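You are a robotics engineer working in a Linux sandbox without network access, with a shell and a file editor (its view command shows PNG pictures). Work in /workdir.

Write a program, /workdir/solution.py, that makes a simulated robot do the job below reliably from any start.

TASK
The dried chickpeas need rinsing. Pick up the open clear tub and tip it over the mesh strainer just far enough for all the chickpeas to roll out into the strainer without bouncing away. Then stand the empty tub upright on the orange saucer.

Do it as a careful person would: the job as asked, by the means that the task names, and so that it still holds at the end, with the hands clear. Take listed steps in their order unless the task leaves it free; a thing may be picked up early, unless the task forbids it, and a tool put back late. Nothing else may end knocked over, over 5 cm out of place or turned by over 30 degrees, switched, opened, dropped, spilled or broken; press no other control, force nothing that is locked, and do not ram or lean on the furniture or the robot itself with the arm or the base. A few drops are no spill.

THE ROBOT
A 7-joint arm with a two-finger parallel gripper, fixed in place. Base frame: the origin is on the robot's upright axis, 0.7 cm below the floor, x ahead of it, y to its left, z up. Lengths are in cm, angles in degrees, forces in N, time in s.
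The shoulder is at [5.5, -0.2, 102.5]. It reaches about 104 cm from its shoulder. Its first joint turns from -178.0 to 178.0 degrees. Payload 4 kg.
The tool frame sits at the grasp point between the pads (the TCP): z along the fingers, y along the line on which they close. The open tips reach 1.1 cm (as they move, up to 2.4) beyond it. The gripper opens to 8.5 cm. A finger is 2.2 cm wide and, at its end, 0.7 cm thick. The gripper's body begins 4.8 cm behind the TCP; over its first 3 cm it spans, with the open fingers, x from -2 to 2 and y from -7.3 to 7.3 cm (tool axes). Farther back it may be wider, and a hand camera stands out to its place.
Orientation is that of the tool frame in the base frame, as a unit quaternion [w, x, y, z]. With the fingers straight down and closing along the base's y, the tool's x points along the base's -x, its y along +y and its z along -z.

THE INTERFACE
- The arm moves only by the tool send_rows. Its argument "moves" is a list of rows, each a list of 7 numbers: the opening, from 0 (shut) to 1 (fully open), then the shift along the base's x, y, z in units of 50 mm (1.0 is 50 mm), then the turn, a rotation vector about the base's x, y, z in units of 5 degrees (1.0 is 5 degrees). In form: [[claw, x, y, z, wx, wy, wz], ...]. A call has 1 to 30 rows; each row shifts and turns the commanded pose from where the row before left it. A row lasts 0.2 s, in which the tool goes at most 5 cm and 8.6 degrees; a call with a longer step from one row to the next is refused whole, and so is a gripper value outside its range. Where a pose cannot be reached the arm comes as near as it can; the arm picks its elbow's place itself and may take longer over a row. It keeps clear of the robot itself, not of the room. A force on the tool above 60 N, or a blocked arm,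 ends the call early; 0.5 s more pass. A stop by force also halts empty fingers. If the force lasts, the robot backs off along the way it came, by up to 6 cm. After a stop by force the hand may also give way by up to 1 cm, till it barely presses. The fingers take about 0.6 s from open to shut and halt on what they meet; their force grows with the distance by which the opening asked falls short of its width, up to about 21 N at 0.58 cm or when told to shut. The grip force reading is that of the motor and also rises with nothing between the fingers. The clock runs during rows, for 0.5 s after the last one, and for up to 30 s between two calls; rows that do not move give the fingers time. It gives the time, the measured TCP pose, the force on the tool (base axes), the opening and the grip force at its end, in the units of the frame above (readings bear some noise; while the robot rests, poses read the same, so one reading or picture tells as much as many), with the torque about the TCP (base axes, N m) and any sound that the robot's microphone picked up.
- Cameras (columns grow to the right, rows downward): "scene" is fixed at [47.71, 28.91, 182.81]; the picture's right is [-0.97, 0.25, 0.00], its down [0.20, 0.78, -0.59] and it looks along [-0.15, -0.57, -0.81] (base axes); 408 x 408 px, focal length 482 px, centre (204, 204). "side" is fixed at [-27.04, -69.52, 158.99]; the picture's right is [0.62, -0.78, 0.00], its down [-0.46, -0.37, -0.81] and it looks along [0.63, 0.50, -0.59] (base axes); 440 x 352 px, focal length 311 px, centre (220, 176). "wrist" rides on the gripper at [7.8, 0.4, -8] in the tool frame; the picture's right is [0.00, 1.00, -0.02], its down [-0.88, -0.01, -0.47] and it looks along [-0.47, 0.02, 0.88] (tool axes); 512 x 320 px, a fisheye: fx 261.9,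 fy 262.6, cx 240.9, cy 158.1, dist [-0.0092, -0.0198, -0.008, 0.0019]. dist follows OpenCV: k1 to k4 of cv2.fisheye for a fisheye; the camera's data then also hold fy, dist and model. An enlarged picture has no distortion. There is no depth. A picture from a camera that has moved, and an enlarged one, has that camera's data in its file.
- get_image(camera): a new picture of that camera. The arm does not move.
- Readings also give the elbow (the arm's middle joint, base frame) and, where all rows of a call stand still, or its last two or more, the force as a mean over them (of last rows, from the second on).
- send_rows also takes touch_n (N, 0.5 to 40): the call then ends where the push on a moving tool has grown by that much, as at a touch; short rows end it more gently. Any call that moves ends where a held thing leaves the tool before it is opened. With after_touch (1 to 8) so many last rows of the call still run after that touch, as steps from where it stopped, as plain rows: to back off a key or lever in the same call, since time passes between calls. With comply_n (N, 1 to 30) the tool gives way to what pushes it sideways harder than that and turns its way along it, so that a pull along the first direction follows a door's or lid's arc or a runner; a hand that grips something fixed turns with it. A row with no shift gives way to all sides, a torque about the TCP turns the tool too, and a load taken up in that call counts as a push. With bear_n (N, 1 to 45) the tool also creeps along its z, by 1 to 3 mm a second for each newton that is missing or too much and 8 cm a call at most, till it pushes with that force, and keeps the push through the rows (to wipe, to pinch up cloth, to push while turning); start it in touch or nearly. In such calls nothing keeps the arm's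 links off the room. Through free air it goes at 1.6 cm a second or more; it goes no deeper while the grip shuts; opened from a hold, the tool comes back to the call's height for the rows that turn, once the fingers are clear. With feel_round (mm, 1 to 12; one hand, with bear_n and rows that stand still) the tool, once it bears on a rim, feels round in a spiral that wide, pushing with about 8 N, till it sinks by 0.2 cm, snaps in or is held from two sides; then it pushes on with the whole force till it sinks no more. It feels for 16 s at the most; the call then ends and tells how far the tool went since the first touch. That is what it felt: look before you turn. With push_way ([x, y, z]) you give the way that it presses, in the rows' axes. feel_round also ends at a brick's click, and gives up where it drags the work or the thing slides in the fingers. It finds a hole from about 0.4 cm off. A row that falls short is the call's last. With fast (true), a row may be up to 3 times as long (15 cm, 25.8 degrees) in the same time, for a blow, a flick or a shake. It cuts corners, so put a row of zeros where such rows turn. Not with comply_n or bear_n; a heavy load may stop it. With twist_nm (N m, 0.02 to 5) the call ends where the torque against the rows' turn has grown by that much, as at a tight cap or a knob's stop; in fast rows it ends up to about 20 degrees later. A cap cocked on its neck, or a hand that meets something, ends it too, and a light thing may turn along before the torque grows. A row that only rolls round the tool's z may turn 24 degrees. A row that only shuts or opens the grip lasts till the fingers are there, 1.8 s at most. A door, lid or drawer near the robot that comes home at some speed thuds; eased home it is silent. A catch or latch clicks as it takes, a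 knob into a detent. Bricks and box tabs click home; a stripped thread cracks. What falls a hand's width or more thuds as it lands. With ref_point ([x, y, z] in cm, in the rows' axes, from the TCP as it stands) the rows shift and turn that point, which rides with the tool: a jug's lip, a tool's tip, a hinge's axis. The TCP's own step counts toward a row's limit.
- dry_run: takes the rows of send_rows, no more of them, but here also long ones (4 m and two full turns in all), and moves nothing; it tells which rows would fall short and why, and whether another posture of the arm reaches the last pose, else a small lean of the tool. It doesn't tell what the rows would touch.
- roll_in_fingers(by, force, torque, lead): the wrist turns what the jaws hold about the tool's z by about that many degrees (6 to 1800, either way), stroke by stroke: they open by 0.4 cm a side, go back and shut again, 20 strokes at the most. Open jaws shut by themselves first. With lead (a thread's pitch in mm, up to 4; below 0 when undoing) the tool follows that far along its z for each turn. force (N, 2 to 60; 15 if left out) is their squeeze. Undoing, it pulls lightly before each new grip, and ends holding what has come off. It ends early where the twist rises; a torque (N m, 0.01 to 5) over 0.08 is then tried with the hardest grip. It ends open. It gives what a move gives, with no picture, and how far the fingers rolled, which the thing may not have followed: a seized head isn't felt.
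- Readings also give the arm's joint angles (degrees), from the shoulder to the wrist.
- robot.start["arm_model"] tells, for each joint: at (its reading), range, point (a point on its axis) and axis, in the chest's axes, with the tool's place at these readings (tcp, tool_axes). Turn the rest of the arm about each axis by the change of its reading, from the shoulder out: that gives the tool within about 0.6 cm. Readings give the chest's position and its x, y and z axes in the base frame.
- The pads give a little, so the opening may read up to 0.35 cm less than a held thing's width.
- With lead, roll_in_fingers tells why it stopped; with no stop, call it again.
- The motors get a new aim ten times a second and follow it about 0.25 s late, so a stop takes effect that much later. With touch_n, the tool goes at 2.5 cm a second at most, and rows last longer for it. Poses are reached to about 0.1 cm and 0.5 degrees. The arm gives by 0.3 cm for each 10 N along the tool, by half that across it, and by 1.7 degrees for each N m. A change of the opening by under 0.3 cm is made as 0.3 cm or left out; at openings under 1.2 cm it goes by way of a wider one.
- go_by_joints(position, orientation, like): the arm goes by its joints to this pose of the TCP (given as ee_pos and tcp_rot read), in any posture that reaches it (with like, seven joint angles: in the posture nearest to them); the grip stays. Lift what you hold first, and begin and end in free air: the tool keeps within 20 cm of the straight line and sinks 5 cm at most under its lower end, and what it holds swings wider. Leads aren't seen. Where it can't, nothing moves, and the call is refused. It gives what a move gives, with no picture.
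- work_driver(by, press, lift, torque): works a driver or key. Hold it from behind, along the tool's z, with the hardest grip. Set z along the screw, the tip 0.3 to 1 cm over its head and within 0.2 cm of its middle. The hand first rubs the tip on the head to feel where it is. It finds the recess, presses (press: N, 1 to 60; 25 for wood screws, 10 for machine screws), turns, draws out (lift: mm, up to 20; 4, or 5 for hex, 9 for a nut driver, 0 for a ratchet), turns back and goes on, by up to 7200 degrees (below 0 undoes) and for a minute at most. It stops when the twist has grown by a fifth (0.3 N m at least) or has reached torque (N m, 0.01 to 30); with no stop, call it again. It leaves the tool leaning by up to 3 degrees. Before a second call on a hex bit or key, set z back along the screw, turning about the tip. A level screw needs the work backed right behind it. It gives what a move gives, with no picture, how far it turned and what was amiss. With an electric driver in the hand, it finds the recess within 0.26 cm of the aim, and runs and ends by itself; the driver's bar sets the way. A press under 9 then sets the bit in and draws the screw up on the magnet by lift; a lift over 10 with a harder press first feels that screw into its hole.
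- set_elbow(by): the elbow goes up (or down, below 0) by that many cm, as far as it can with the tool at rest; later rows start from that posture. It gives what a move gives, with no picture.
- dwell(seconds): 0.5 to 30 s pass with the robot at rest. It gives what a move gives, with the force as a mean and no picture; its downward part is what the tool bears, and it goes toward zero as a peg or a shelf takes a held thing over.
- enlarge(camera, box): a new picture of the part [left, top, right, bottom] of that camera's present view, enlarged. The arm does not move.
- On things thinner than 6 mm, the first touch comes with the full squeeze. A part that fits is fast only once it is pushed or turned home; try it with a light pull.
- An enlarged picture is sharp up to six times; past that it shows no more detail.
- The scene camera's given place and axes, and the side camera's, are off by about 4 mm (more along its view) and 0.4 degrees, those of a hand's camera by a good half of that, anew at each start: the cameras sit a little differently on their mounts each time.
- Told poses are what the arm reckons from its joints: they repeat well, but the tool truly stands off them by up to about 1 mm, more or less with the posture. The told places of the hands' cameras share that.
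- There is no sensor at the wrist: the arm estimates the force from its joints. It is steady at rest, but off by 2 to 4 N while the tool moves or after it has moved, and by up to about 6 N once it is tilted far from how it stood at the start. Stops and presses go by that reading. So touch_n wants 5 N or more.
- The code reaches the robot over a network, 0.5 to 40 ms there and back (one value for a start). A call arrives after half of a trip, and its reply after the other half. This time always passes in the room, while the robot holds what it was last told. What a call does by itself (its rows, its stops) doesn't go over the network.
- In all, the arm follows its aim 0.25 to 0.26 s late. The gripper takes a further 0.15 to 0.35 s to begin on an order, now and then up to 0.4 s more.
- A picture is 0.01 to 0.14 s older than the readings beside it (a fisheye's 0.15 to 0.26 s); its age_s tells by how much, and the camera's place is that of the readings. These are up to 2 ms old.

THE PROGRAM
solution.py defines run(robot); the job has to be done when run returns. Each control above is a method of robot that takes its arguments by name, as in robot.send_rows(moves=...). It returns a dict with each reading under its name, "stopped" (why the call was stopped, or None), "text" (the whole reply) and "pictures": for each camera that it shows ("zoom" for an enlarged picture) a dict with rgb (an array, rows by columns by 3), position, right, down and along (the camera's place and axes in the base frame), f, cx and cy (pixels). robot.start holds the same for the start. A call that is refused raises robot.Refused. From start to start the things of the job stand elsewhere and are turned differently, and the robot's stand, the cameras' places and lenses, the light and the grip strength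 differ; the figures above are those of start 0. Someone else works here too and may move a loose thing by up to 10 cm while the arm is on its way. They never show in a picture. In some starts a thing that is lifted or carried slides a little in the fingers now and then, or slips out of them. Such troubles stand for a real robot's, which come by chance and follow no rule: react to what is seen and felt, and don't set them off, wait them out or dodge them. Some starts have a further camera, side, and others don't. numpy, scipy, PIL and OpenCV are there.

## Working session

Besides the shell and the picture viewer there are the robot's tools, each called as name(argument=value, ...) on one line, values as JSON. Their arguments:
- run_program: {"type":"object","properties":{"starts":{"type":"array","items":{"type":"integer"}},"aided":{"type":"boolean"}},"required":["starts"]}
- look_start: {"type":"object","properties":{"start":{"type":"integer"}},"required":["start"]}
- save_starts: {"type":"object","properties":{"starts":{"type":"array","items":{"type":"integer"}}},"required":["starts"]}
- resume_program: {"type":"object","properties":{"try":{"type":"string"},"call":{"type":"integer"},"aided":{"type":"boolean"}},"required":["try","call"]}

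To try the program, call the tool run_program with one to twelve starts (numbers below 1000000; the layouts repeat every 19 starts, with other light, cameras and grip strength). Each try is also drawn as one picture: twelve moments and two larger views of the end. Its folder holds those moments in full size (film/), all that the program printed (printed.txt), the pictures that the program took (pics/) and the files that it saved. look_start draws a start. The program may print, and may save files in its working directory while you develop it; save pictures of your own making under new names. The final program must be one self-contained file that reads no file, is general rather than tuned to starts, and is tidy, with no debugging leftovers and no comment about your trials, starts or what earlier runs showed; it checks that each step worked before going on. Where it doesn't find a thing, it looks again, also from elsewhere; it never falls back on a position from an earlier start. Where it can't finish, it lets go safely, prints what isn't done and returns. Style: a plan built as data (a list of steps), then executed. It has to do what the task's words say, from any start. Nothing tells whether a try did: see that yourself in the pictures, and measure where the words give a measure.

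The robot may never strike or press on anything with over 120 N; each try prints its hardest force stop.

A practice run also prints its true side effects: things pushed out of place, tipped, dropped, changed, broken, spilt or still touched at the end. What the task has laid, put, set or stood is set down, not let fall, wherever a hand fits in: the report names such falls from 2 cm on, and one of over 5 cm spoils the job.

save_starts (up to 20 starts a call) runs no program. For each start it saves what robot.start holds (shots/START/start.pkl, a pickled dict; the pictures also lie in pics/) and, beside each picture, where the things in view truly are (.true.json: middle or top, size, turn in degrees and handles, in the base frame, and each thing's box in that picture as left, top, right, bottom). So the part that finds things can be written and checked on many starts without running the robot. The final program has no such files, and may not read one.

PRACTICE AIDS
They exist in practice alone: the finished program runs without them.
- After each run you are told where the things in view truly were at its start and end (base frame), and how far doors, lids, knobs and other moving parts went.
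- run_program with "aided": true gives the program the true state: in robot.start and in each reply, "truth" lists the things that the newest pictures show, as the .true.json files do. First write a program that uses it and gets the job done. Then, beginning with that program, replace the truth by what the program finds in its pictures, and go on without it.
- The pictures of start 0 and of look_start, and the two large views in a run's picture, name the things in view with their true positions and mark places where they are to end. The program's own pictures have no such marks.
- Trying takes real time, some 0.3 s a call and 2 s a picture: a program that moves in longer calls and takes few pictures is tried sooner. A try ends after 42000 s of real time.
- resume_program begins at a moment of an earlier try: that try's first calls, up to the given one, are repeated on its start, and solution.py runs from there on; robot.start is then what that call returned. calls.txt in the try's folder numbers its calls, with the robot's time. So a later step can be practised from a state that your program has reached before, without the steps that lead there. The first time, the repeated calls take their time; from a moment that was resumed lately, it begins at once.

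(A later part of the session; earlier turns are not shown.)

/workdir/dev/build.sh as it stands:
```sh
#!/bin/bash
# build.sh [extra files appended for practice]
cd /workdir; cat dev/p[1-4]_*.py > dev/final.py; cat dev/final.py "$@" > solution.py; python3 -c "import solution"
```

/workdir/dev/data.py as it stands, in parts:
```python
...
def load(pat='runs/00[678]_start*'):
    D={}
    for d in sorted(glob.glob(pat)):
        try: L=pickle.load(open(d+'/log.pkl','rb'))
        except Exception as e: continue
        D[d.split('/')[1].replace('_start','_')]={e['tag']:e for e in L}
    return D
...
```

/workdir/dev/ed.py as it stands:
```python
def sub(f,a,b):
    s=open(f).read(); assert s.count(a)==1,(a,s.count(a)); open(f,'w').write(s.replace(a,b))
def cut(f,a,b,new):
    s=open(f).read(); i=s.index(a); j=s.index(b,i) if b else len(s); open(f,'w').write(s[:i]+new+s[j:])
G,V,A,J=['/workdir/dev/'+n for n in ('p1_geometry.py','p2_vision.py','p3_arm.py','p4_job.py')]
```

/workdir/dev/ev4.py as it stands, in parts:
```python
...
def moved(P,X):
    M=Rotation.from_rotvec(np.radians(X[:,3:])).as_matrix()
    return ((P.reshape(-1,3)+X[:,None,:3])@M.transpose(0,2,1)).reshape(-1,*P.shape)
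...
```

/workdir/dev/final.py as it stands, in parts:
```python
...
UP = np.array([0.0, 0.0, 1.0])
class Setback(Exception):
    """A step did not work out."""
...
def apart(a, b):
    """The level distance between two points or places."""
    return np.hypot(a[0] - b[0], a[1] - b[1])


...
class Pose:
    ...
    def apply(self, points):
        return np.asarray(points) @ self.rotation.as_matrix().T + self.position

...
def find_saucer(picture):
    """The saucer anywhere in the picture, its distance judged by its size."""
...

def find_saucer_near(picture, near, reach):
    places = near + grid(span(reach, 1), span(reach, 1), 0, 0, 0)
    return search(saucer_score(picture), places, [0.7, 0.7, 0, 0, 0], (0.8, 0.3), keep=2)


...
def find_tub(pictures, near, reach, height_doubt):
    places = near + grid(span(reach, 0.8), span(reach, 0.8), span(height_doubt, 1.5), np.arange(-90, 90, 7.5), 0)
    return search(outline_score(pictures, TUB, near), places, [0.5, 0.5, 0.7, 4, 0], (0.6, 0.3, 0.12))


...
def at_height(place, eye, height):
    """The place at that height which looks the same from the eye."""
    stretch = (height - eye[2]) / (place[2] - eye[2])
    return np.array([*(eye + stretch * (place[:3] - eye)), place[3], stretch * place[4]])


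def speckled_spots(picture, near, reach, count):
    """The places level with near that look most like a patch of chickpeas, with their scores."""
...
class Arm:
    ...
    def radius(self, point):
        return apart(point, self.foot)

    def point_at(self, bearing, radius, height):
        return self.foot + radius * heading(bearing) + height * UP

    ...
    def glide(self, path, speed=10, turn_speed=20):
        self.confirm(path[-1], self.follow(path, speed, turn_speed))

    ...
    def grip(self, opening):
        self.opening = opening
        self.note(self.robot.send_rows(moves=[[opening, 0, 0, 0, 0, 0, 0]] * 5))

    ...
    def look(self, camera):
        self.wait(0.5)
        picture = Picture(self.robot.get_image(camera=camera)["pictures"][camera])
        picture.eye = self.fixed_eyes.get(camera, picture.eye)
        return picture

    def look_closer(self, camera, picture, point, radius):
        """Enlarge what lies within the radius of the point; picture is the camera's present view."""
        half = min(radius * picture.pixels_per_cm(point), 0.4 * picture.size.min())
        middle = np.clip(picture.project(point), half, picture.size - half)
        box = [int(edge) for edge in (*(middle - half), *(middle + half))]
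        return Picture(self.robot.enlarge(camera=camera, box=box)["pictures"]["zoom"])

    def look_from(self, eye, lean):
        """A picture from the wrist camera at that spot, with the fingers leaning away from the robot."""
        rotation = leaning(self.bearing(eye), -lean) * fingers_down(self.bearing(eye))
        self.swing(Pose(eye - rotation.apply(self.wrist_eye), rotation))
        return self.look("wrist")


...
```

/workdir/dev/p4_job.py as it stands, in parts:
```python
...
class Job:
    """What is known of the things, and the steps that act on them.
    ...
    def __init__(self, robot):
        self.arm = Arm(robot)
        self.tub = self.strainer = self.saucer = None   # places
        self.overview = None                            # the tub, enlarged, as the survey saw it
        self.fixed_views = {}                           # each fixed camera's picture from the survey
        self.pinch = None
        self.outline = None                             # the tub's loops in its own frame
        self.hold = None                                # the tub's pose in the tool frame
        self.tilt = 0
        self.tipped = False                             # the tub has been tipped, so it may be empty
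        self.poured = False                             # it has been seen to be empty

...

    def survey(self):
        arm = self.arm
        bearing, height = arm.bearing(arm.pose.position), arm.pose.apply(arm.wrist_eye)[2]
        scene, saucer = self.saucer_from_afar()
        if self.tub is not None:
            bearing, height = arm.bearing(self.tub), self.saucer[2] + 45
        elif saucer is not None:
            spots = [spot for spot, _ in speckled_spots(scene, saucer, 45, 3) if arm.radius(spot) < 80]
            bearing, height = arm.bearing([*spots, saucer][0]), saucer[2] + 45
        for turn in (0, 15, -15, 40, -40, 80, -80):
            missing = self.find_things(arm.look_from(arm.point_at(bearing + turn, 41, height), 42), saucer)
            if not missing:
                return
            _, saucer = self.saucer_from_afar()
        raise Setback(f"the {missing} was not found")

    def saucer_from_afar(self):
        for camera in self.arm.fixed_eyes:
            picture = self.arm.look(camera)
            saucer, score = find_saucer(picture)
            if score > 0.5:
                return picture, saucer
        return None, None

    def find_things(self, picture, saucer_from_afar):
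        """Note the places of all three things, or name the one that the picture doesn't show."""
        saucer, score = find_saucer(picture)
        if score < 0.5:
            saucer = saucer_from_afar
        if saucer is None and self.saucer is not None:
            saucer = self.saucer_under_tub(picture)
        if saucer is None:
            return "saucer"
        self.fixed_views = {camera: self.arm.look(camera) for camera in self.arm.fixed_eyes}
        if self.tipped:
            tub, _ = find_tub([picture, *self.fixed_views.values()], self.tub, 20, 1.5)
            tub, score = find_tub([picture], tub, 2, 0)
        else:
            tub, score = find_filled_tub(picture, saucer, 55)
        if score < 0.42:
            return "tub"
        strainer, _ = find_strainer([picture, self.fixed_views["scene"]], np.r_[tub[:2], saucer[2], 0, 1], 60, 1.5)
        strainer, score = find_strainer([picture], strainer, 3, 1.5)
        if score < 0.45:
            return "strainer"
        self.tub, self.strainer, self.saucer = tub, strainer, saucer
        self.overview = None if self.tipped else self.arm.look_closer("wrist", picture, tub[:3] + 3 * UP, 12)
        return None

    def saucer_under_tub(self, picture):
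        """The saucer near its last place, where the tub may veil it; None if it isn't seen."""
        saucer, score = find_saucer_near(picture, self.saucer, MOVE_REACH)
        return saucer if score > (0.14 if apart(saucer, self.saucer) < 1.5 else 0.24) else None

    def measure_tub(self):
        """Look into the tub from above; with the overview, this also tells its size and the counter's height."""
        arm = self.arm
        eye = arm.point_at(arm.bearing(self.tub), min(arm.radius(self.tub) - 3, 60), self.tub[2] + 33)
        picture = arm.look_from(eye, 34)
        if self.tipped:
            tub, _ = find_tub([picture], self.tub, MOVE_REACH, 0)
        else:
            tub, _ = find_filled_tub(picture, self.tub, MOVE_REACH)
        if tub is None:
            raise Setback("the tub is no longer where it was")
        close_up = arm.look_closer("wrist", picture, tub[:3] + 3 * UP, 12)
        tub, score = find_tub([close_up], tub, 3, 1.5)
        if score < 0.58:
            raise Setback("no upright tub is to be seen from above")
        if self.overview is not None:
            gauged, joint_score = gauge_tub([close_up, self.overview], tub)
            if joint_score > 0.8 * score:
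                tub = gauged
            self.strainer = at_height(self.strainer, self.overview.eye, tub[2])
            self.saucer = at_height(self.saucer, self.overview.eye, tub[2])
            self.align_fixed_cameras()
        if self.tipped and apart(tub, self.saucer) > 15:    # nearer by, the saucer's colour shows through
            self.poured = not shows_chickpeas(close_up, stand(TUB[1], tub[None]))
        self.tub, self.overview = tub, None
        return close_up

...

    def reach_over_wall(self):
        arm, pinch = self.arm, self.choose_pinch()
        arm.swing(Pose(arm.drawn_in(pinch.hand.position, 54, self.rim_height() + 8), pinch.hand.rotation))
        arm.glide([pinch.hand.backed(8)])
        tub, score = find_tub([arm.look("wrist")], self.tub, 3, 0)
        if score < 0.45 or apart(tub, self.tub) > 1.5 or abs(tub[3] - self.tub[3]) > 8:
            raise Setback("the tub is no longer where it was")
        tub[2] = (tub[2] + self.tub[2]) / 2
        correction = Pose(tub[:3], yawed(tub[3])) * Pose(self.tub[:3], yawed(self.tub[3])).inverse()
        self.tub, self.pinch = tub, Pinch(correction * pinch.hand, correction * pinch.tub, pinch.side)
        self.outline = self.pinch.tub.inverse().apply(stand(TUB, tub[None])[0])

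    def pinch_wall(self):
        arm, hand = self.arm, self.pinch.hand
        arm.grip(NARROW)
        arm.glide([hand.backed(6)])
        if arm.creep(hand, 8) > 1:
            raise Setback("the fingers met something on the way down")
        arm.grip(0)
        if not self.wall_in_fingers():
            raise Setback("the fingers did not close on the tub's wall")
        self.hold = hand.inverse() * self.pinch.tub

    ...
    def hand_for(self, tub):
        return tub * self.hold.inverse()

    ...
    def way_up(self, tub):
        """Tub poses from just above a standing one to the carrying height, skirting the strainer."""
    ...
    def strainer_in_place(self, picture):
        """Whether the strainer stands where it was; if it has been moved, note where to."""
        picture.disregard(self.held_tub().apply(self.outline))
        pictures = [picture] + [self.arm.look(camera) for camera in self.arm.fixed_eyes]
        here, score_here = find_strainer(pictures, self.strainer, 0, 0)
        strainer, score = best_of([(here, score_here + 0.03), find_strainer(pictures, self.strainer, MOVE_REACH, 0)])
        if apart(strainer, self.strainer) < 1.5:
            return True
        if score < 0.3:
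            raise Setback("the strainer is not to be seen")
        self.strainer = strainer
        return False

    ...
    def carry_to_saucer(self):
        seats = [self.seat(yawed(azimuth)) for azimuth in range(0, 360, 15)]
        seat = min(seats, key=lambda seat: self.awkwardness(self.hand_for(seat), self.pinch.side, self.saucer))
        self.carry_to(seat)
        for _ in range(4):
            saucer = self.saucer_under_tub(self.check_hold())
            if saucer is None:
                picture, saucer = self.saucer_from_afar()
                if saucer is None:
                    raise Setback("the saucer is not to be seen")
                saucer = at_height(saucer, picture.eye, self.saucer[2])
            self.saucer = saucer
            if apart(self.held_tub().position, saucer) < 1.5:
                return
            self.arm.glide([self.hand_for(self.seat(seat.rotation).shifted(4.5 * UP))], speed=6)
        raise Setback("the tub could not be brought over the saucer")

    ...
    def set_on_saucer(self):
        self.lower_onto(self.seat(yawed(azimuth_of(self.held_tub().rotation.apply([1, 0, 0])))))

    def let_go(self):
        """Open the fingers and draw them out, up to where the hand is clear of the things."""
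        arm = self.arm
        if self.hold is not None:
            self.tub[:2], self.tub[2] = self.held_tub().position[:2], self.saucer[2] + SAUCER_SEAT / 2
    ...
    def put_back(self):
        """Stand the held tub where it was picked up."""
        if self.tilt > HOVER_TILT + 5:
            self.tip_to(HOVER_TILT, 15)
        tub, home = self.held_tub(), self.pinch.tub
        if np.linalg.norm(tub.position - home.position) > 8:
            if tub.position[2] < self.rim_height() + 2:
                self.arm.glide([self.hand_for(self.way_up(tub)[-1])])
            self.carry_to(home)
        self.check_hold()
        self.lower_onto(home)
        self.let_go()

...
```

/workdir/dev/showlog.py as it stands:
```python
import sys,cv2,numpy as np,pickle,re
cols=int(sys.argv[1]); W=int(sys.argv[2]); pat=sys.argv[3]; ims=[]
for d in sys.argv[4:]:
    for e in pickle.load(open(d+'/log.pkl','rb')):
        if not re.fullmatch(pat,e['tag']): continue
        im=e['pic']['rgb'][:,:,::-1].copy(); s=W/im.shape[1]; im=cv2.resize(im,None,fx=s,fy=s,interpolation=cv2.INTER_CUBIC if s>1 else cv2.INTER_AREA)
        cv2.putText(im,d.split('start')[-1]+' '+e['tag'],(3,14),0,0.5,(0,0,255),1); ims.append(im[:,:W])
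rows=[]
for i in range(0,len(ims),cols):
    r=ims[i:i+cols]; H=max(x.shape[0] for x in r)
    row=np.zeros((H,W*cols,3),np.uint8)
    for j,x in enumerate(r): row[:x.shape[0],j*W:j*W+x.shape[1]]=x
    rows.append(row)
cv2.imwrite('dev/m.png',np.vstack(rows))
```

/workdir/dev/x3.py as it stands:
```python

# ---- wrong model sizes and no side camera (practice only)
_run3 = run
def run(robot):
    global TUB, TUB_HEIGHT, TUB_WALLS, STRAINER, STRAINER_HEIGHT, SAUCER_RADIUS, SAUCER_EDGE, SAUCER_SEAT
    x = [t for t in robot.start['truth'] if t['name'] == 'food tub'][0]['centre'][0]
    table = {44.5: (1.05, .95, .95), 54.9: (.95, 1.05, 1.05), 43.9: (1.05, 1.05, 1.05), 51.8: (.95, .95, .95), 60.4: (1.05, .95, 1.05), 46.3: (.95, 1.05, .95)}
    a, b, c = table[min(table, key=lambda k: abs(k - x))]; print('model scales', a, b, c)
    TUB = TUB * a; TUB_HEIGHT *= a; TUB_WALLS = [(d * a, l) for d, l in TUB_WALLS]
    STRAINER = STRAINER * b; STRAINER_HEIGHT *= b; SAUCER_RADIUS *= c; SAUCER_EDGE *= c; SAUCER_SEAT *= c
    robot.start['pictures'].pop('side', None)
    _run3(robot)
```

```bash
cd /workdir && python3 - <<'E'
import pickle
for e in pickle.load(open('runs/015_start38/log.pkl','rb')):
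    if 'reach' in e['tag'] or 'measure_tub_zoom' in e['tag']: t=e['T']['food tub']; print(e['tag'],e['p'],t['centre'],t['yaw'],t['tilt'])
E
awk '$1>=159 && $1<=162 || $1>=200 && $1<=213' runs/015_start38/log.txt | cut -c1-160; ls runs/015_start38/film; grep -n ' 16[0-9]\.\| 17[0-3]\.' runs/015_start38/calls.txt; python3 dev/showlog.py 3 440 '.*reach.*' runs/015_start38
```

```text
05_measure_tub_zoom [ 40.82 -31.31 106.31] [44.5, -34.5, 90.0] 144.0 0
06_reach_over_wall_wrist [ 38.22 -29.74  99.06] [44.5, -34.5, 90.0] 144.0 0
27_measure_tub_zoom [ 40.47 -31.17 108.48] [44.4, -34.6, 90.0] 143.0 0
28_reach_over_wall_wrist [ 38.24 -29.8   99.14] [44.4, -34.6, 90.0] 143.0 0
33_measure_tub_zoom [ 34.18 -30.22 108.05] [37.8, -33.8, 90.0] 149.0 0
34_reach_over_wall_wrist [ 31.12 -29.68  99.07] [37.8, -33.8, 90.0] 149.0 0
 159.1     go_b [38.88, -30.34, 109.05] [-43, 14, 1, 82, -1, 78, -84] [0.8, 0.1, 0.1] 8.53   
 160.7     send [38.25, -29.81, 99.07] [-42, 17, 2, 98, -1, 60, -84] [0.6, -1.3, 1.0] 8.53   
 161.7    find_tub [-0.18 -0.22  0.28 -0.19  0.96] score 0.74 0.4s
 161.7 STEP pinch_wall
 200.3     go_b [31.8, -30.07, 109.2] [-47, 7, 4, 91, -2, 77, -69] [1.0, -1.2, 0.1] 8.53   
 202.0     send [31.08, -29.66, 99.0] [-48, 11, 5, 106, -4, 58, -67] [-0.1, -0.5, 1.7] 8.53   
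 203.0    find_tub [-0.2  -0.13  0.32 -0.57  0.96] score 0.76 0.4s
 203.0 STEP pinch_wall
 205.6     send [31.12, -29.68, 99.07] [-48, 11, 5, 106, -4, 58, -67] [0.0, -0.5, 1.7] 2.95   
 206.3     send [31.16, -29.93, 97.22] [-50, 12, 2, 108, -3, 54, -68] [0.2, 0.0, -0.9] 2.99   
 210.0     send [31.8, -30.42, 91.27] [-50, 18, 2, 113, -4, 44, -67] [1.7, -1.4, -0.6] 2.95   
 212.1     send [31.8, -30.42, 91.28] [-50, 18, 2, 113, -4, 44, -67] [1.6, -1.3, -0.6] 0.4   
 212.1 STEP lift
00_0s.png
01_10s.png
02_34s.png
03_54s.png
04_72s.png
05_90s.png
06_113s.png
07_135s.png
08_153s.png
09_180s.png
10_224s.png
11_251s.png
96:96 160.7 s send_rows
97:97 161.7 s dwell
98:98 161.7 s get_image
99:99 164.2 s send_rows
100:100 165.1 s send_rows
101:101 168.8 s send_rows
102:102 171.0 s send_rows
103:103 173.3 s send_rows
```

View /workdir/dev/m.png

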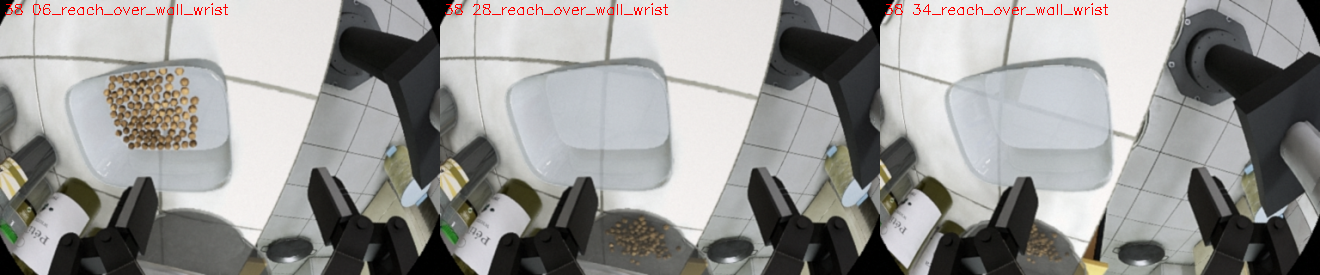

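```bash
cd /workdir && cat > solution.py <<'E'
def run(robot):
    def show(tag):
        r = robot.get_image(camera='wrist')
        print(tag, r.get('t'), r.get('ee_pos'), [(t['centre'], t['yaw'], t['tilt']) for t in r['truth'] if t['name'] == 'food tub'])
    show('resume')
    robot.send_rows(moves=[[.35, 0, 0, 0, 0, 0, 0]] * 5); show('narrow')
    robot.send_rows(moves=[[.35, 0, -.046, -.2, 0, 0, 0]] * 2); show('down2')
    for i in range(6):
        r = robot.send_rows(moves=[[.35, .0093, -.008, -.1, 0, 0, 0]] * 2, touch_n=8); show('creep %s' % r['contact_force'])
E
```

```text
(no output)
```

resume_program(try="015_start38", call=98, aided=true)

```text
start 38: the program ran to its end; ended at 170 s after 17 calls; force stops 0; side effects: tub is still touched; picture: runs/016_start38/film.png
truly, at the start (base frame, cm): food tub middle [44.5, -34.5, 90.0], turned 144.0 degrees; mesh strainer middle [57.1, -16.8, 93.0], turned -34.0 degrees; saucer middle [16.8, -47.5, 87.7], turned -153.0 degrees
truly, at the end (base frame, cm): food tub middle [37.0, -33.8, 90.0], turned 143.0 degrees; mesh strainer middle [57.1, -16.8, 93.0], turned -34.0 degrees; saucer middle [16.8, -47.5, 87.7], turned -153.0 degrees; wine bottle middle [67.3, -34.0, 103.6], turned -22.0 degrees; peppercorn jar middle [66.0, -43.7, 95.9], turned -53.0 degrees; wine bottle middle [75.2, -24.7, 103.6], turned -98.0 degrees; lid middle [46.7, -68.4, 87.3], turned -92.0 degrees; salt jar middle [68.1, -56.1, 95.1], turned -123.0 degrees; bay leaf jar middle [76.9, -41.3, 94.4], turned -117.0 degrees; wine bottle middle [82.2, -33.5, 100.4], turned -60.0 degrees; melamine plate middle [58.1, -59.3, 118.6], turned -50.0 degrees; melamine plate middle [65.0, -53.8, 119.4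], turned -48.0 degrees
truly, parts that move: bottom light switch turns from 0 (shut) to 20 (open) degrees: 20 at the start, 20 to 20 on the way, 20 at the end; middle light switch turns from 0 (shut) to 20 (open) degrees: 20 at the start, 20 to 20 on the way, 20 at the end; top light switch turns from 0 (shut) to 20 (open) degrees: 20 at the start, 20 to 20 on the way, 20 at the end
resume None None [([44.4, -34.6, 90.0], 143.0, 0)]
narrow None None [([44.4, -34.6, 90.0], 143.0, 0)]
down2 None None [([36.9, -33.8, 90.0], 144.0, 0)]
creep [-0.7, -0.2, 0.7] None None [([36.9, -33.8, 90.0], 144.0, 0)]
creep [-0.4, -1.6, 2.4] None None [([36.9, -33.8, 90.0], 144.0, 0)]
creep [-0.2, -1.1, 0.9] None None [([36.9, -33.8, 90.0], 144.0, 0)]
creep [0.3, 0.0, 0.4] None None [([36.9, -33.8, 90.0], 144.0, 0)]
creep [0.4, 0.6, 0.8] None None [([36.9, -33.8, 90.0], 144.0, 0)]
creep [-0.9, 0.9, 7.5] None None [([37.0, -33.8, 90.0], 143.0, 0)]
```

```bash
cd /workdir && python3 - <<'E'
import sys; sys.path.insert(0,'dev')
from ed import *
cut(J,'''    def survey(self):''','''        self.fixed_views = {camera: self.arm.look''','''    def survey(self):
        arm = self.arm
        bearing, height = arm.bearing(arm.pose.position), arm.pose.apply(arm.wrist_eye)[2]
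        if self.tub is not None:
            bearing, height = arm.bearing(self.tub), self.saucer[2] + 45
        else:
            saucer, picture = first_saucer(arm.look_around().values())
            if saucer is not None:
                spots = [spot for spot, _ in speckled_spots(picture, saucer, 45, 3) if arm.radius(spot) < 80]
                bearing, height = arm.bearing([*spots, saucer][0]), saucer[2] + 45
        for turn in (0, 15, -15, 40, -40, 80, -80):
            missing = self.find_things(arm.look_from(arm.point_at(bearing + turn, 41, height), 42))
            if not missing:
                return
        raise Setback(f"the {missing} was not found")

    def find_things(self, picture):
        """Note the places of all three things, or name the one that the picture doesn't show."""
''')
sub(J,'''        self.fixed_views = {camera: self.arm.look(camera) for camera in self.arm.fixed_eyes}
''','''        self.fixed_views = self.arm.look_around()
        pictures = [picture, *self.fixed_views.values()]
        saucer, saucer_view = first_saucer(pictures)
        if saucer is None and self.saucer is not None:
            saucer, saucer_view = self.saucer_under_tub(picture), picture
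        if saucer is None:
            return "saucer"
''')
sub(J,'find_tub([picture, *self.fixed_views.values()], self.tub, 20, 1.5)','find_tub(pictures, self.tub, 20, 1.5)')
sub(J,'''        self.tub, self.strainer, self.saucer = tub, strainer, saucer
        self.overview = None if self.tipped else self.arm.look_closer("wrist", picture, tub[:3] + 3 * UP, 12)
        return None
''','''        self.tub, self.sightings = tub, [(strainer, picture.eye), (saucer, saucer_view.eye)]
        self.settle_on_counter((self.saucer if self.tipped else saucer)[2])
        self.overview = None if self.tipped else self.arm.look_closer("wrist", picture, tub[:3] + 3 * UP, 12)
        return None

    def settle_on_counter(self, height):
        self.strainer, self.saucer = (at_height(place, eye, height) for place, eye in self.sightings)
''')
sub(J,'''            self.strainer = at_height(self.strainer, self.overview.eye, tub[2])
            self.saucer = at_height(self.saucer, self.overview.eye, tub[2])
''','''            self.settle_on_counter(tub[2])
''')
sub(J,'''        self.overview = None                            # the tub''','''        self.sightings = []                             # the strainer and the saucer as seen, and from where
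        self.overview = None                            # the tub''')
sub(J,'[picture] + [self.arm.look(camera) for camera in self.arm.fixed_eyes]','[picture, *self.arm.look_around().values()]')
sub(J,'picture, saucer = self.saucer_from_afar()','saucer, picture = first_saucer(self.arm.look_around().values())')
sub(A,'''    def look_closer(''','''    def look_around(self):
        return {camera: self.look(camera) for camera in self.fixed_eyes}

    def look_closer(''')
sub(V,'''def find_saucer_near(''','''def first_saucer(pictures):
    """The saucer's place in the first picture that shows it plainly, and that picture."""
    for picture in pictures:
        saucer, score = find_saucer(picture)
        if score > 0.5:
            return saucer, picture
    return None, None


def find_saucer_near(''')
sub(J,'''    def reach_over_wall(self):''','''    def tub_at_hand(self):
        """The tub's place as seen from close by, provided that it has not been moved."""
        tub, score = find_tub([self.arm.look("wrist")], self.tub, 3, 0)
        if score < 0.4 or apart(tub, self.tub) > 1.5 or abs(tub[3] - self.tub[3]) > 8:
            raise Setback("the tub is no longer where it was")
        return tub

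    def reach_over_wall(self):''')
sub(J,'''        tub, score = find_tub([arm.look("wrist")], self.tub, 3, 0)
        if score < 0.45 or apart(tub, self.tub) > 1.5 or abs(tub[3] - self.tub[3]) > 8:
            raise Setback("the tub is no longer where it was")
''','''        tub = self.tub_at_hand()
''')
sub(J,'''        arm.grip(0)
''','''        self.tub_at_hand()
        arm.grip(0)
''')
sub(J,'''rotation.apply([1, 0, 0])))))

    def let_go''','''rotation.apply([1, 0, 0])))))
        saucer = self.saucer_under_tub(self.arm.look("wrist"))
        if saucer is not None and apart(saucer, self.saucer) > 2.5:
            raise Setback("the saucer is no longer where it was")

    def let_go''')
sub(J,'self.arm.glide([self.hand_for(self.way_up(tub)[-1])])','self.arm.glide([self.hand_for(pose) for pose in self.way_up(tub)])')
E
cat > dev/x4.py <<'E'

# ---- put the emptied tub back once, so that it has to be picked up again (practice only)
_cs = Job.carry_to_saucer; _n = []
def _c(job):
    if not _n: _n.append(1); raise Setback('forced')
    _cs(job)
Job.carry_to_saucer = _c
E
dev/build.sh dev/p9_log.py dev/x3.py dev/x4.py
```

```text
(no output)
```

run_program(starts=[38,58,59,60,64,74], aided=true)

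```text
start 38: the program ran to its end; ended at 214 s after 123 calls; force stops 0; side effects: none; picture: runs/017_start38/film.png
truly, at the start (base frame, cm): food tub middle [44.5, -34.5, 90.0], turned 144.0 degrees; mesh strainer middle [57.1, -16.8, 93.0], turned -34.0 degrees; saucer middle [16.8, -47.5, 87.7], turned -153.0 degrees
truly, at the end (base frame, cm): food tub middle [16.5, -47.7, 91.7], turned 0.0 degrees; mesh strainer middle [57.1, -16.8, 93.0], turned -34.0 degrees; saucer middle [16.8, -47.6, 87.7], turned -152.0 degrees; bottom light switch middle [67.5, -9.6, 136.6], turned to 20.0 degrees (shut 0.0, open 20.0); middle light switch middle [67.5, -9.6, 139.0], turned to 20.0 degrees (shut 0.0, open 20.0); top light switch middle [67.5, -9.6, 141.4], turned to 20.0 degrees (shut 0.0, open 20.0); wine bottle middle [67.3, -34.0, 103.6], turned -22.0 degrees; wine bottle middle [75.2, -24.7, 103.6], turned -98.0 degrees; melamine plate middle [68.4, -51.2, 120.2], turned -49.0 degrees; melamine plate middle [65.0, -53.8, 119.4], turned -48.0 degrees; peppercorn jar middle [66.0, -43.7, 95.9], turned -53.0 degrees; melamine plate middle [58.1, -59.3, 118.6], turned -50.0 degrees
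truly, parts that move: bottom light switch turns from 0 (shut) to 20 (open) degrees: 20 at the start, 20 to 20 on the way, 20 at the end; middle light switch turns from 0 (shut) to 20 (open) degrees: 20 at the start, 20 to 20 on the way, 20 at the end; top light switch turns from 0 (shut) to 20 (open) degrees: 20 at the start, 20 to 20 on the way, 20 at the end
model scales 1.05 0.95 0.95
Could not carry the tub over the saucer: forced.
Done: the tub is emptied and stands on the saucer.

start 58: the program ran to its end; ended at 321 s after 209 calls; force stops 0; side effects: none; picture: runs/017_start58/film.png
truly, at the start (base frame, cm): food tub middle [54.9, -19.1, 88.4], turned -38.0 degrees; mesh strainer middle [67.7, -4.2, 91.4], turned -31.0 degrees; saucer middle [50.9, -36.8, 86.2], turned 127.0 degrees
truly, at the end (base frame, cm): food tub middle [46.9, -32.0, 90.1], turned 45.0 degrees; mesh strainer middle [67.7, -4.2, 91.4], turned -31.0 degrees; saucer middle [46.8, -32.0, 86.2], turned 124.0 degrees; bottom light switch middle [76.5, 4.2, 135.0], turned to 20.0 degrees (shut 0.0, open 20.0); middle light switch middle [76.5, 4.2, 137.4], turned to 20.0 degrees (shut 0.0, open 20.0); top light switch middle [76.5, 4.2, 139.8], turned to 20.0 degrees (shut 0.0, open 20.0); wine bottle middle [80.4, -18.4, 102.0], turned -103.0 degrees
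truly, parts that move: bottom light switch turns from 0 (shut) to 20 (open) degrees: 20 at the start, 20 to 20 on the way, 20 at the end; middle light switch turns from 0 (shut) to 20 (open) degrees: 20 at the start, 20 to 20 on the way, 20 at the end; top light switch turns from 0 (shut) to 20 (open) degrees: 20 at the start, 20 to 20 on the way, 20 at the end
model scales 0.95 1.05 1.05
Could not carry the tub over the strainer: the tub has slid too far in the fingers.
Could not pinch the wall: the tub is no longer where it was.
MOVED pinch_wall saucer [50.9, -36.8, 86.2] [46.8, -32.0, 86.2]
Could not pinch the wall: the tub is no longer where it was.
Could not carry the tub over the saucer: forced.
Done: the tub is emptied and stands on the saucer.

start 59: the program ran to its end; ended at 246 s after 140 calls; force stops 0; side effects: none; picture: runs/017_start59/film.png
truly, at the start (base frame, cm): food tub middle [43.9, -39.2, 89.8], turned -61.0 degrees; mesh strainer middle [61.6, -20.1, 92.9], turned -53.0 degrees; saucer middle [36.7, -59.4, 87.6], turned 132.0 degrees
truly, at the end (base frame, cm): food tub middle [36.5, -59.6, 91.5], turned 90.0 degrees; mesh strainer middle [61.6, -20.1, 92.9], turned -53.0 degrees; saucer middle [36.6, -59.2, 87.6], turned 132.0 degrees; bottom light switch middle [70.5, -13.1, 136.4], turned to 20.0 degrees (shut 0.0, open 20.0); middle light switch middle [70.5, -13.1, 138.8], turned to 20.0 degrees (shut 0.0, open 20.0); top light switch middle [70.5, -13.1, 141.2], turned to 20.0 degrees (shut 0.0, open 20.0); wine bottle middle [72.1, -34.5, 103.5], turned -71.0 degrees; wine bottle middle [79.3, -29.5, 103.5], turned -101.0 degrees
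truly, parts that move: bottom light switch turns from 0 (shut) to 20 (open) degrees: 20 at the start, 20 to 20 on the way, 20 at the end; middle light switch turns from 0 (shut) to 20 (open) degrees: 20 at the start, 20 to 20 on the way, 20 at the end; top light switch turns from 0 (shut) to 20 (open) degrees: 20 at the start, 20 to 20 on the way, 20 at the end
model scales 1.05 1.05 1.05
Could not carry the tub over the saucer: forced.
Could not pinch the wall: the tub is no longer where it was.
Done: the tub is emptied and stands on the saucer.

start 60: the program ran to its end; ended at 207 s after 135 calls; force stops 0; side effects: none; picture: runs/017_start60/film.png
truly, at the start (base frame, cm): food tub middle [51.8, -24.6, 89.3], turned -120.0 degrees; mesh strainer middle [67.6, -4.8, 92.3], turned -47.0 degrees; saucer middle [47.7, -47.9, 87.0], turned 117.0 degrees
truly, at the end (base frame, cm): food tub middle [47.7, -48.0, 91.0], turned 164.0 degrees; mesh strainer middle [67.6, -4.8, 92.3], turned -47.0 degrees; saucer middle [47.7, -47.9, 87.0], turned 117.0 degrees; bottom light switch middle [75.7, 5.5, 135.8], turned to 20.0 degrees (shut 0.0, open 20.0); middle light switch middle [75.7, 5.5, 138.2], turned to 20.0 degrees (shut 0.0, open 20.0); top light switch middle [75.7, 5.5, 140.6], turned to 20.0 degrees (shut 0.0, open 20.0); wine bottle middle [81.6, -18.9, 102.9], turned -68.0 degrees
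truly, parts that move: bottom light switch turns from 0 (shut) to 20 (open) degrees: 20 at the start, 20 to 20 on the way, 20 at the end; middle light switch turns from 0 (shut) to 20 (open) degrees: 20 at the start, 20 to 20 on the way, 20 at the end; top light switch turns from 0 (shut) to 20 (open) degrees: 20 at the start, 20 to 20 on the way, 20 at the end
model scales 0.95 0.95 0.95
Could not carry the tub over the saucer: forced.
Could not bring the fingers over the tub's wall: the tub is no longer where it was.
Done: the tub is emptied and stands on the saucer.

start 64: the program ran to its end; ended at 209 s after 123 calls; force stops 0; side effects: none; picture: runs/017_start64/film.png
truly, at the start (base frame, cm): food tub middle [60.4, -41.3, 89.7], turned 143.0 degrees; mesh strainer middle [65.4, -12.0, 92.8], turned -37.0 degrees; saucer middle [36.8, -46.7, 87.5], turned -154.0 degrees; bottom light switch middle [74.1, -1.6, 136.3], turned to 20.0 degrees (shut 0.0, open 20.0); middle light switch middle [74.1, -1.6, 138.7], turned to 20.0 degrees (shut 0.0, open 20.0); top light switch middle [74.1, -1.6, 141.1], turned to 20.0 degrees (shut 0.0, open 20.0)
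truly, at the end (base frame, cm): food tub middle [36.9, -46.6, 91.5], turned 180.0 degrees; mesh strainer middle [65.4, -12.0, 92.8], turned -37.0 degrees; saucer middle [36.6, -46.6, 87.5], turned -153.0 degrees; bottom light switch middle [74.1, -1.6, 136.3], turned to 20.0 degrees (shut 0.0, open 20.0); middle light switch middle [74.1, -1.6, 138.7], turned to 20.0 degrees (shut 0.0, open 20.0); top light switch middle [74.1, -1.6, 141.1], turned to 20.0 degrees (shut 0.0, open 20.0); wine bottle middle [78.7, -24.2, 103.4], turned -104.0 degrees
truly, parts that move: bottom light switch turns from 0 (shut) to 20 (open) degrees: 20 at the start, 20 to 20 on the way, 20 at the end; middle light switch turns from 0 (shut) to 20 (open) degrees: 20 at the start, 20 to 20 on the way, 20 at the end; top light switch turns from 0 (shut) to 20 (open) degrees: 20 at the start, 20 to 20 on the way, 20 at the end
model scales 1.05 0.95 1.05
Could not carry the tub over the saucer: forced.
Done: the tub is emptied and stands on the saucer.

start 74: the program ran to its end; ended at 194 s after 119 calls; force stops 0; side effects: none; picture: runs/017_start74/film.png
truly, at the start (base frame, cm): food tub middle [46.3, -24.5, 89.8], turned 129.0 degrees; mesh strainer middle [62.5, -10.2, 92.8], turned -58.0 degrees; saucer middle [35.4, -50.1, 87.6], turned -111.0 degrees; bottom light switch middle [72.4, -1.7, 136.4], turned to 20.0 degrees (shut 0.0, open 20.0); middle light switch middle [72.4, -1.7, 138.8], turned to 20.0 degrees (shut 0.0, open 20.0); top light switch middle [72.4, -1.7, 141.2], turned to 20.0 degrees (shut 0.0, open 20.0)
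truly, at the end (base frame, cm): food tub middle [35.5, -49.9, 91.6], turned -90.0 degrees; mesh strainer middle [62.5, -10.2, 92.8], turned -58.0 degrees; saucer middle [35.4, -50.1, 87.6], turned -111.0 degrees; bottom light switch middle [72.4, -1.7, 136.4], turned to 20.0 degrees (shut 0.0, open 20.0); middle light switch middle [72.4, -1.7, 138.8], turned to 20.0 degrees (shut 0.0, open 20.0); top light switch middle [72.4, -1.7, 141.2], turned to 20.0 degrees (shut 0.0, open 20.0); wine bottle middle [74.7, -24.2, 103.4], turned -54.0 degrees; wine bottle middle [82.0, -16.0, 103.4], turned -84.0 degrees; peppercorn jar middle [73.2, -34.4, 95.7], turned -137.0 degrees; melamine plate middle [74.1, -45.9, 119.2], turned -43.0 degrees; melamine plate middle [77.2, -43.0, 120.0], turned -43.0 degrees
truly, parts that move: bottom light switch turns from 0 (shut) to 20 (open) degrees: 20 at the start, 20 to 20 on the way, 20 at the end; middle light switch turns from 0 (shut) to 20 (open) degrees: 20 at the start, 20 to 20 on the way, 20 at the end; top light switch turns from 0 (shut) to 20 (open) degrees: 20 at the start, 20 to 20 on the way, 20 at the end
model scales 0.95 1.05 0.95
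Could not carry the tub over the saucer: forced.
Done: the tub is emptied and stands on the saucer.
```

```bash
cd /workdir && for n in 58 59 60; do echo == $n; awk '/STEP/{s=$3} (s=="reach_over_wall"||s=="pinch_wall")&&/find_tub/{print s,$0} /find_slide/&&n{print s,$0}' n=$([ $n = 58 ] && echo 1) runs/017_start$n/log.txt | cut -c1-110 | head -16; done; for d in runs/017_*; do awk '/STEP/{s=$3} s=="pinch_wall"&&/find_tub/{printf "P%s ", $(NF-1)} s=="set_on_saucer"&&/find_saucer_near/{print}' $d/log.txt; done; python3 - <<'E'
import pickle
for n in (58,59,60):
  last=None
  for e in pickle.load(open('runs/017_start%d/log.pkl'%n,'rb')):
    if any(k in e['tag'] for k in('reach','measure_tub_zoom','pinch','survey_wrist')):
        t=e['T']['food tub']; k=(t['centre'],t['yaw'],t['tilt'],e['T']['saucer']['centre'])
        if k!=last: print(n,e['tag'],e['p'],k)
        last=k
E
python3 dev/showlog.py 3 420 '.*pinch.*' runs/017_start{58,59}
```

```text
== 58
reach_over_wall   23.9    find_tub [ 0.08 -0.3  -0.19  0.62  1.03] score 0.62 0.4s
pinch_wall   31.9    find_tub [ 0.21 -0.31 -0.26 -0.21  1.03] score 0.51 0.4s
lift   37.5    find_slide [0.05 0.02 0.56] [ 1.11 -0.15  0.68] score 0.54 err [ 0.33 -0.01  0.44] tilt 0
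lift   41.4    find_slide [-0.08  0.09  1.6 ] [ 0.55  3.56 -0.27] score 0.60 err [0.22 0.1  0.19] tilt 6
carry_to_strainer   48.3    find_slide [-0.1   0.11  1.97] [1.13 4.82 0.01] score 0.52 err [0.24 0.09 0.25] ti
put_back   55.2    find_slide [-0.28  0.06  2.37] [0.39 9.55 0.08] score 0.57 err [0.14 0.02 0.1 ] tilt 6
put_back   59.1    find_slide [-0.13  0.06  2.49] [ 1.09  8.39 -0.01] score 0.58 err [0.2  0.09 0.18] tilt 2
reach_over_wall   91.2    find_tub [ 0.12 -0.1  -0.19  0.25  1.03] score 0.56 0.4s
pinch_wall   99.2    find_tub [ 2.63  0.45 -2.62 88.13  1.03] score 0.49 0.5s
reach_over_wall  122.6    find_tub [ 0.07 -0.18 -0.12 -0.18  1.03] score 0.65 0.5s
pinch_wall  130.6    find_tub [ 2.62  0.32 -2.62 89.37  1.03] score 0.49 0.5s
reach_over_wall  154.1    find_tub [ 0.12 -0.17  0.    0.9   1.03] score 0.51 0.4s
pinch_wall  162.2    find_tub [ 0.19 -0.27 -0.17  0.37  1.03] score 0.51 0.5s
lift  168.3    find_slide [-0.03 -0.04  0.62] [ 1.96 -0.45  1.03] score 0.54 err [ 0.36 -0.03  0.5 ] tilt 0
lift  172.2    find_slide [-0.07 -0.03  0.84] [ 2.7  -0.37  0.47] score 0.52 err [0.25 0.01 0.47] tilt 2
carry_to_strainer  179.5    find_slide [-0.01 -0.01  0.96] [ 2.89 -0.17  0.4 ] score 0.53 err [ 0.31 -0.02  0.
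== 59
reach_over_wall   25.1    find_tub [-0.12 -0.05 -0.05 -0.05  0.97] score 0.63 0.4s
pinch_wall   33.6    find_tub [ 0.09  0.01 -0.56 -0.35  0.97] score 0.50 0.5s
reach_over_wall  152.2    find_tub [-0.12 -0.14 -0.01  0.44  0.97] score 0.73 0.4s
pinch_wall  160.2    find_tub [-0.2  -0.09  0.1   0.17  0.97] score 0.73 0.5s
reach_over_wall  192.0    find_tub [-0.28 -0.06  0.12  0.3   0.97] score 0.72 0.4s
pinch_wall  199.9    find_tub [-0.23 -0.04  0.26  0.15  0.97] score 0.63 0.4s
== 60
reach_over_wall   24.0    find_tub [ 0.07 -0.24  0.41 -0.33  1.03] score 0.60 0.4s
pinch_wall   32.8    find_tub [ 0.08 -0.31  0.42  1.71  1.03] score 0.59 0.5s
reach_over_wall  133.7    find_tub [10.58  6.63 -0.88 -6.39  1.03] score 0.33 0.4s
reach_over_wall  158.0    find_tub [ 0.08 -0.25  0.58 -0.43  1.03] score 0.73 0.4s
pinch_wall  166.3    find_tub [ 0.1  -0.33  0.35  0.64  1.03] score 0.69 0.5s
P0.62 P0.63  191.2    find_saucer_near [-0.48  0.29 -0.36  0.    1.06] score 0.31 0.1s
P0.51 P0.49 P0.49 P0.51 P0.54  302.4    find_saucer_near [0.5  0.04 0.19 0.   0.94] score 0.24 0.1s
P0.50 P0.73 P0.63  228.7    find_saucer_near [ 0.09 -0.1  -0.15  0.    0.97] score 0.41 0.1s
P0.59 P0.69  189.9    find_saucer_near [-0.43 -0.23  0.59  0.    1.04] score 0.39 0.1s
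P0.57 P0.60  192.0    find_saucer_near [ 0.04  0.2  -0.45  0.    0.97] score 0.36 0.1s
P0.56 P0.61  176.2    find_saucer_near [0.23 0.36 0.82 0.   1.03] score 0.36 0.1s
58 01_survey_wrist [ 45.22 -11.76 113.51] ([54.9, -19.1, 88.4], -38.0, 0, [50.9, -36.8, 86.2])
58 13_survey_wrist [ 44.11 -14.92 118.85] ([54.9, -19.4, 88.4], -38.0, 0, [50.9, -36.8, 86.2])
58 26_pinch_wall_wrist [ 51.83 -23.48  89.4 ] ([54.9, -19.4, 88.4], -38.0, 0, [46.8, -32.0, 86.2])
58 47_survey_wrist [ 44.07 -15.   119.01] ([54.8, -19.3, 88.4], -37.0, 0, [46.8, -32.0, 86.2])
59 01_survey_wrist [ 36.01 -27.66 115.5 ] ([43.9, -39.2, 89.8], -61.0, 0, [36.7, -59.4, 87.6])
59 25_pinch_wall_wrist [ 40.33 -33.17  91.4 ] ([38.7, -36.6, 89.8], -60.0, 0, [36.7, -59.4, 87.6])
60 01_survey_wrist [ 40.91 -20.61 123.59] ([51.8, -24.6, 89.3], -120.0, 0, [47.7, -47.9, 87.0])
60 24_reach_over_wall_wrist [ 47.92 -30.91  98.65] ([45.3, -25.7, 89.3], -121.0, 0, [47.7, -47.9, 87.0])
```

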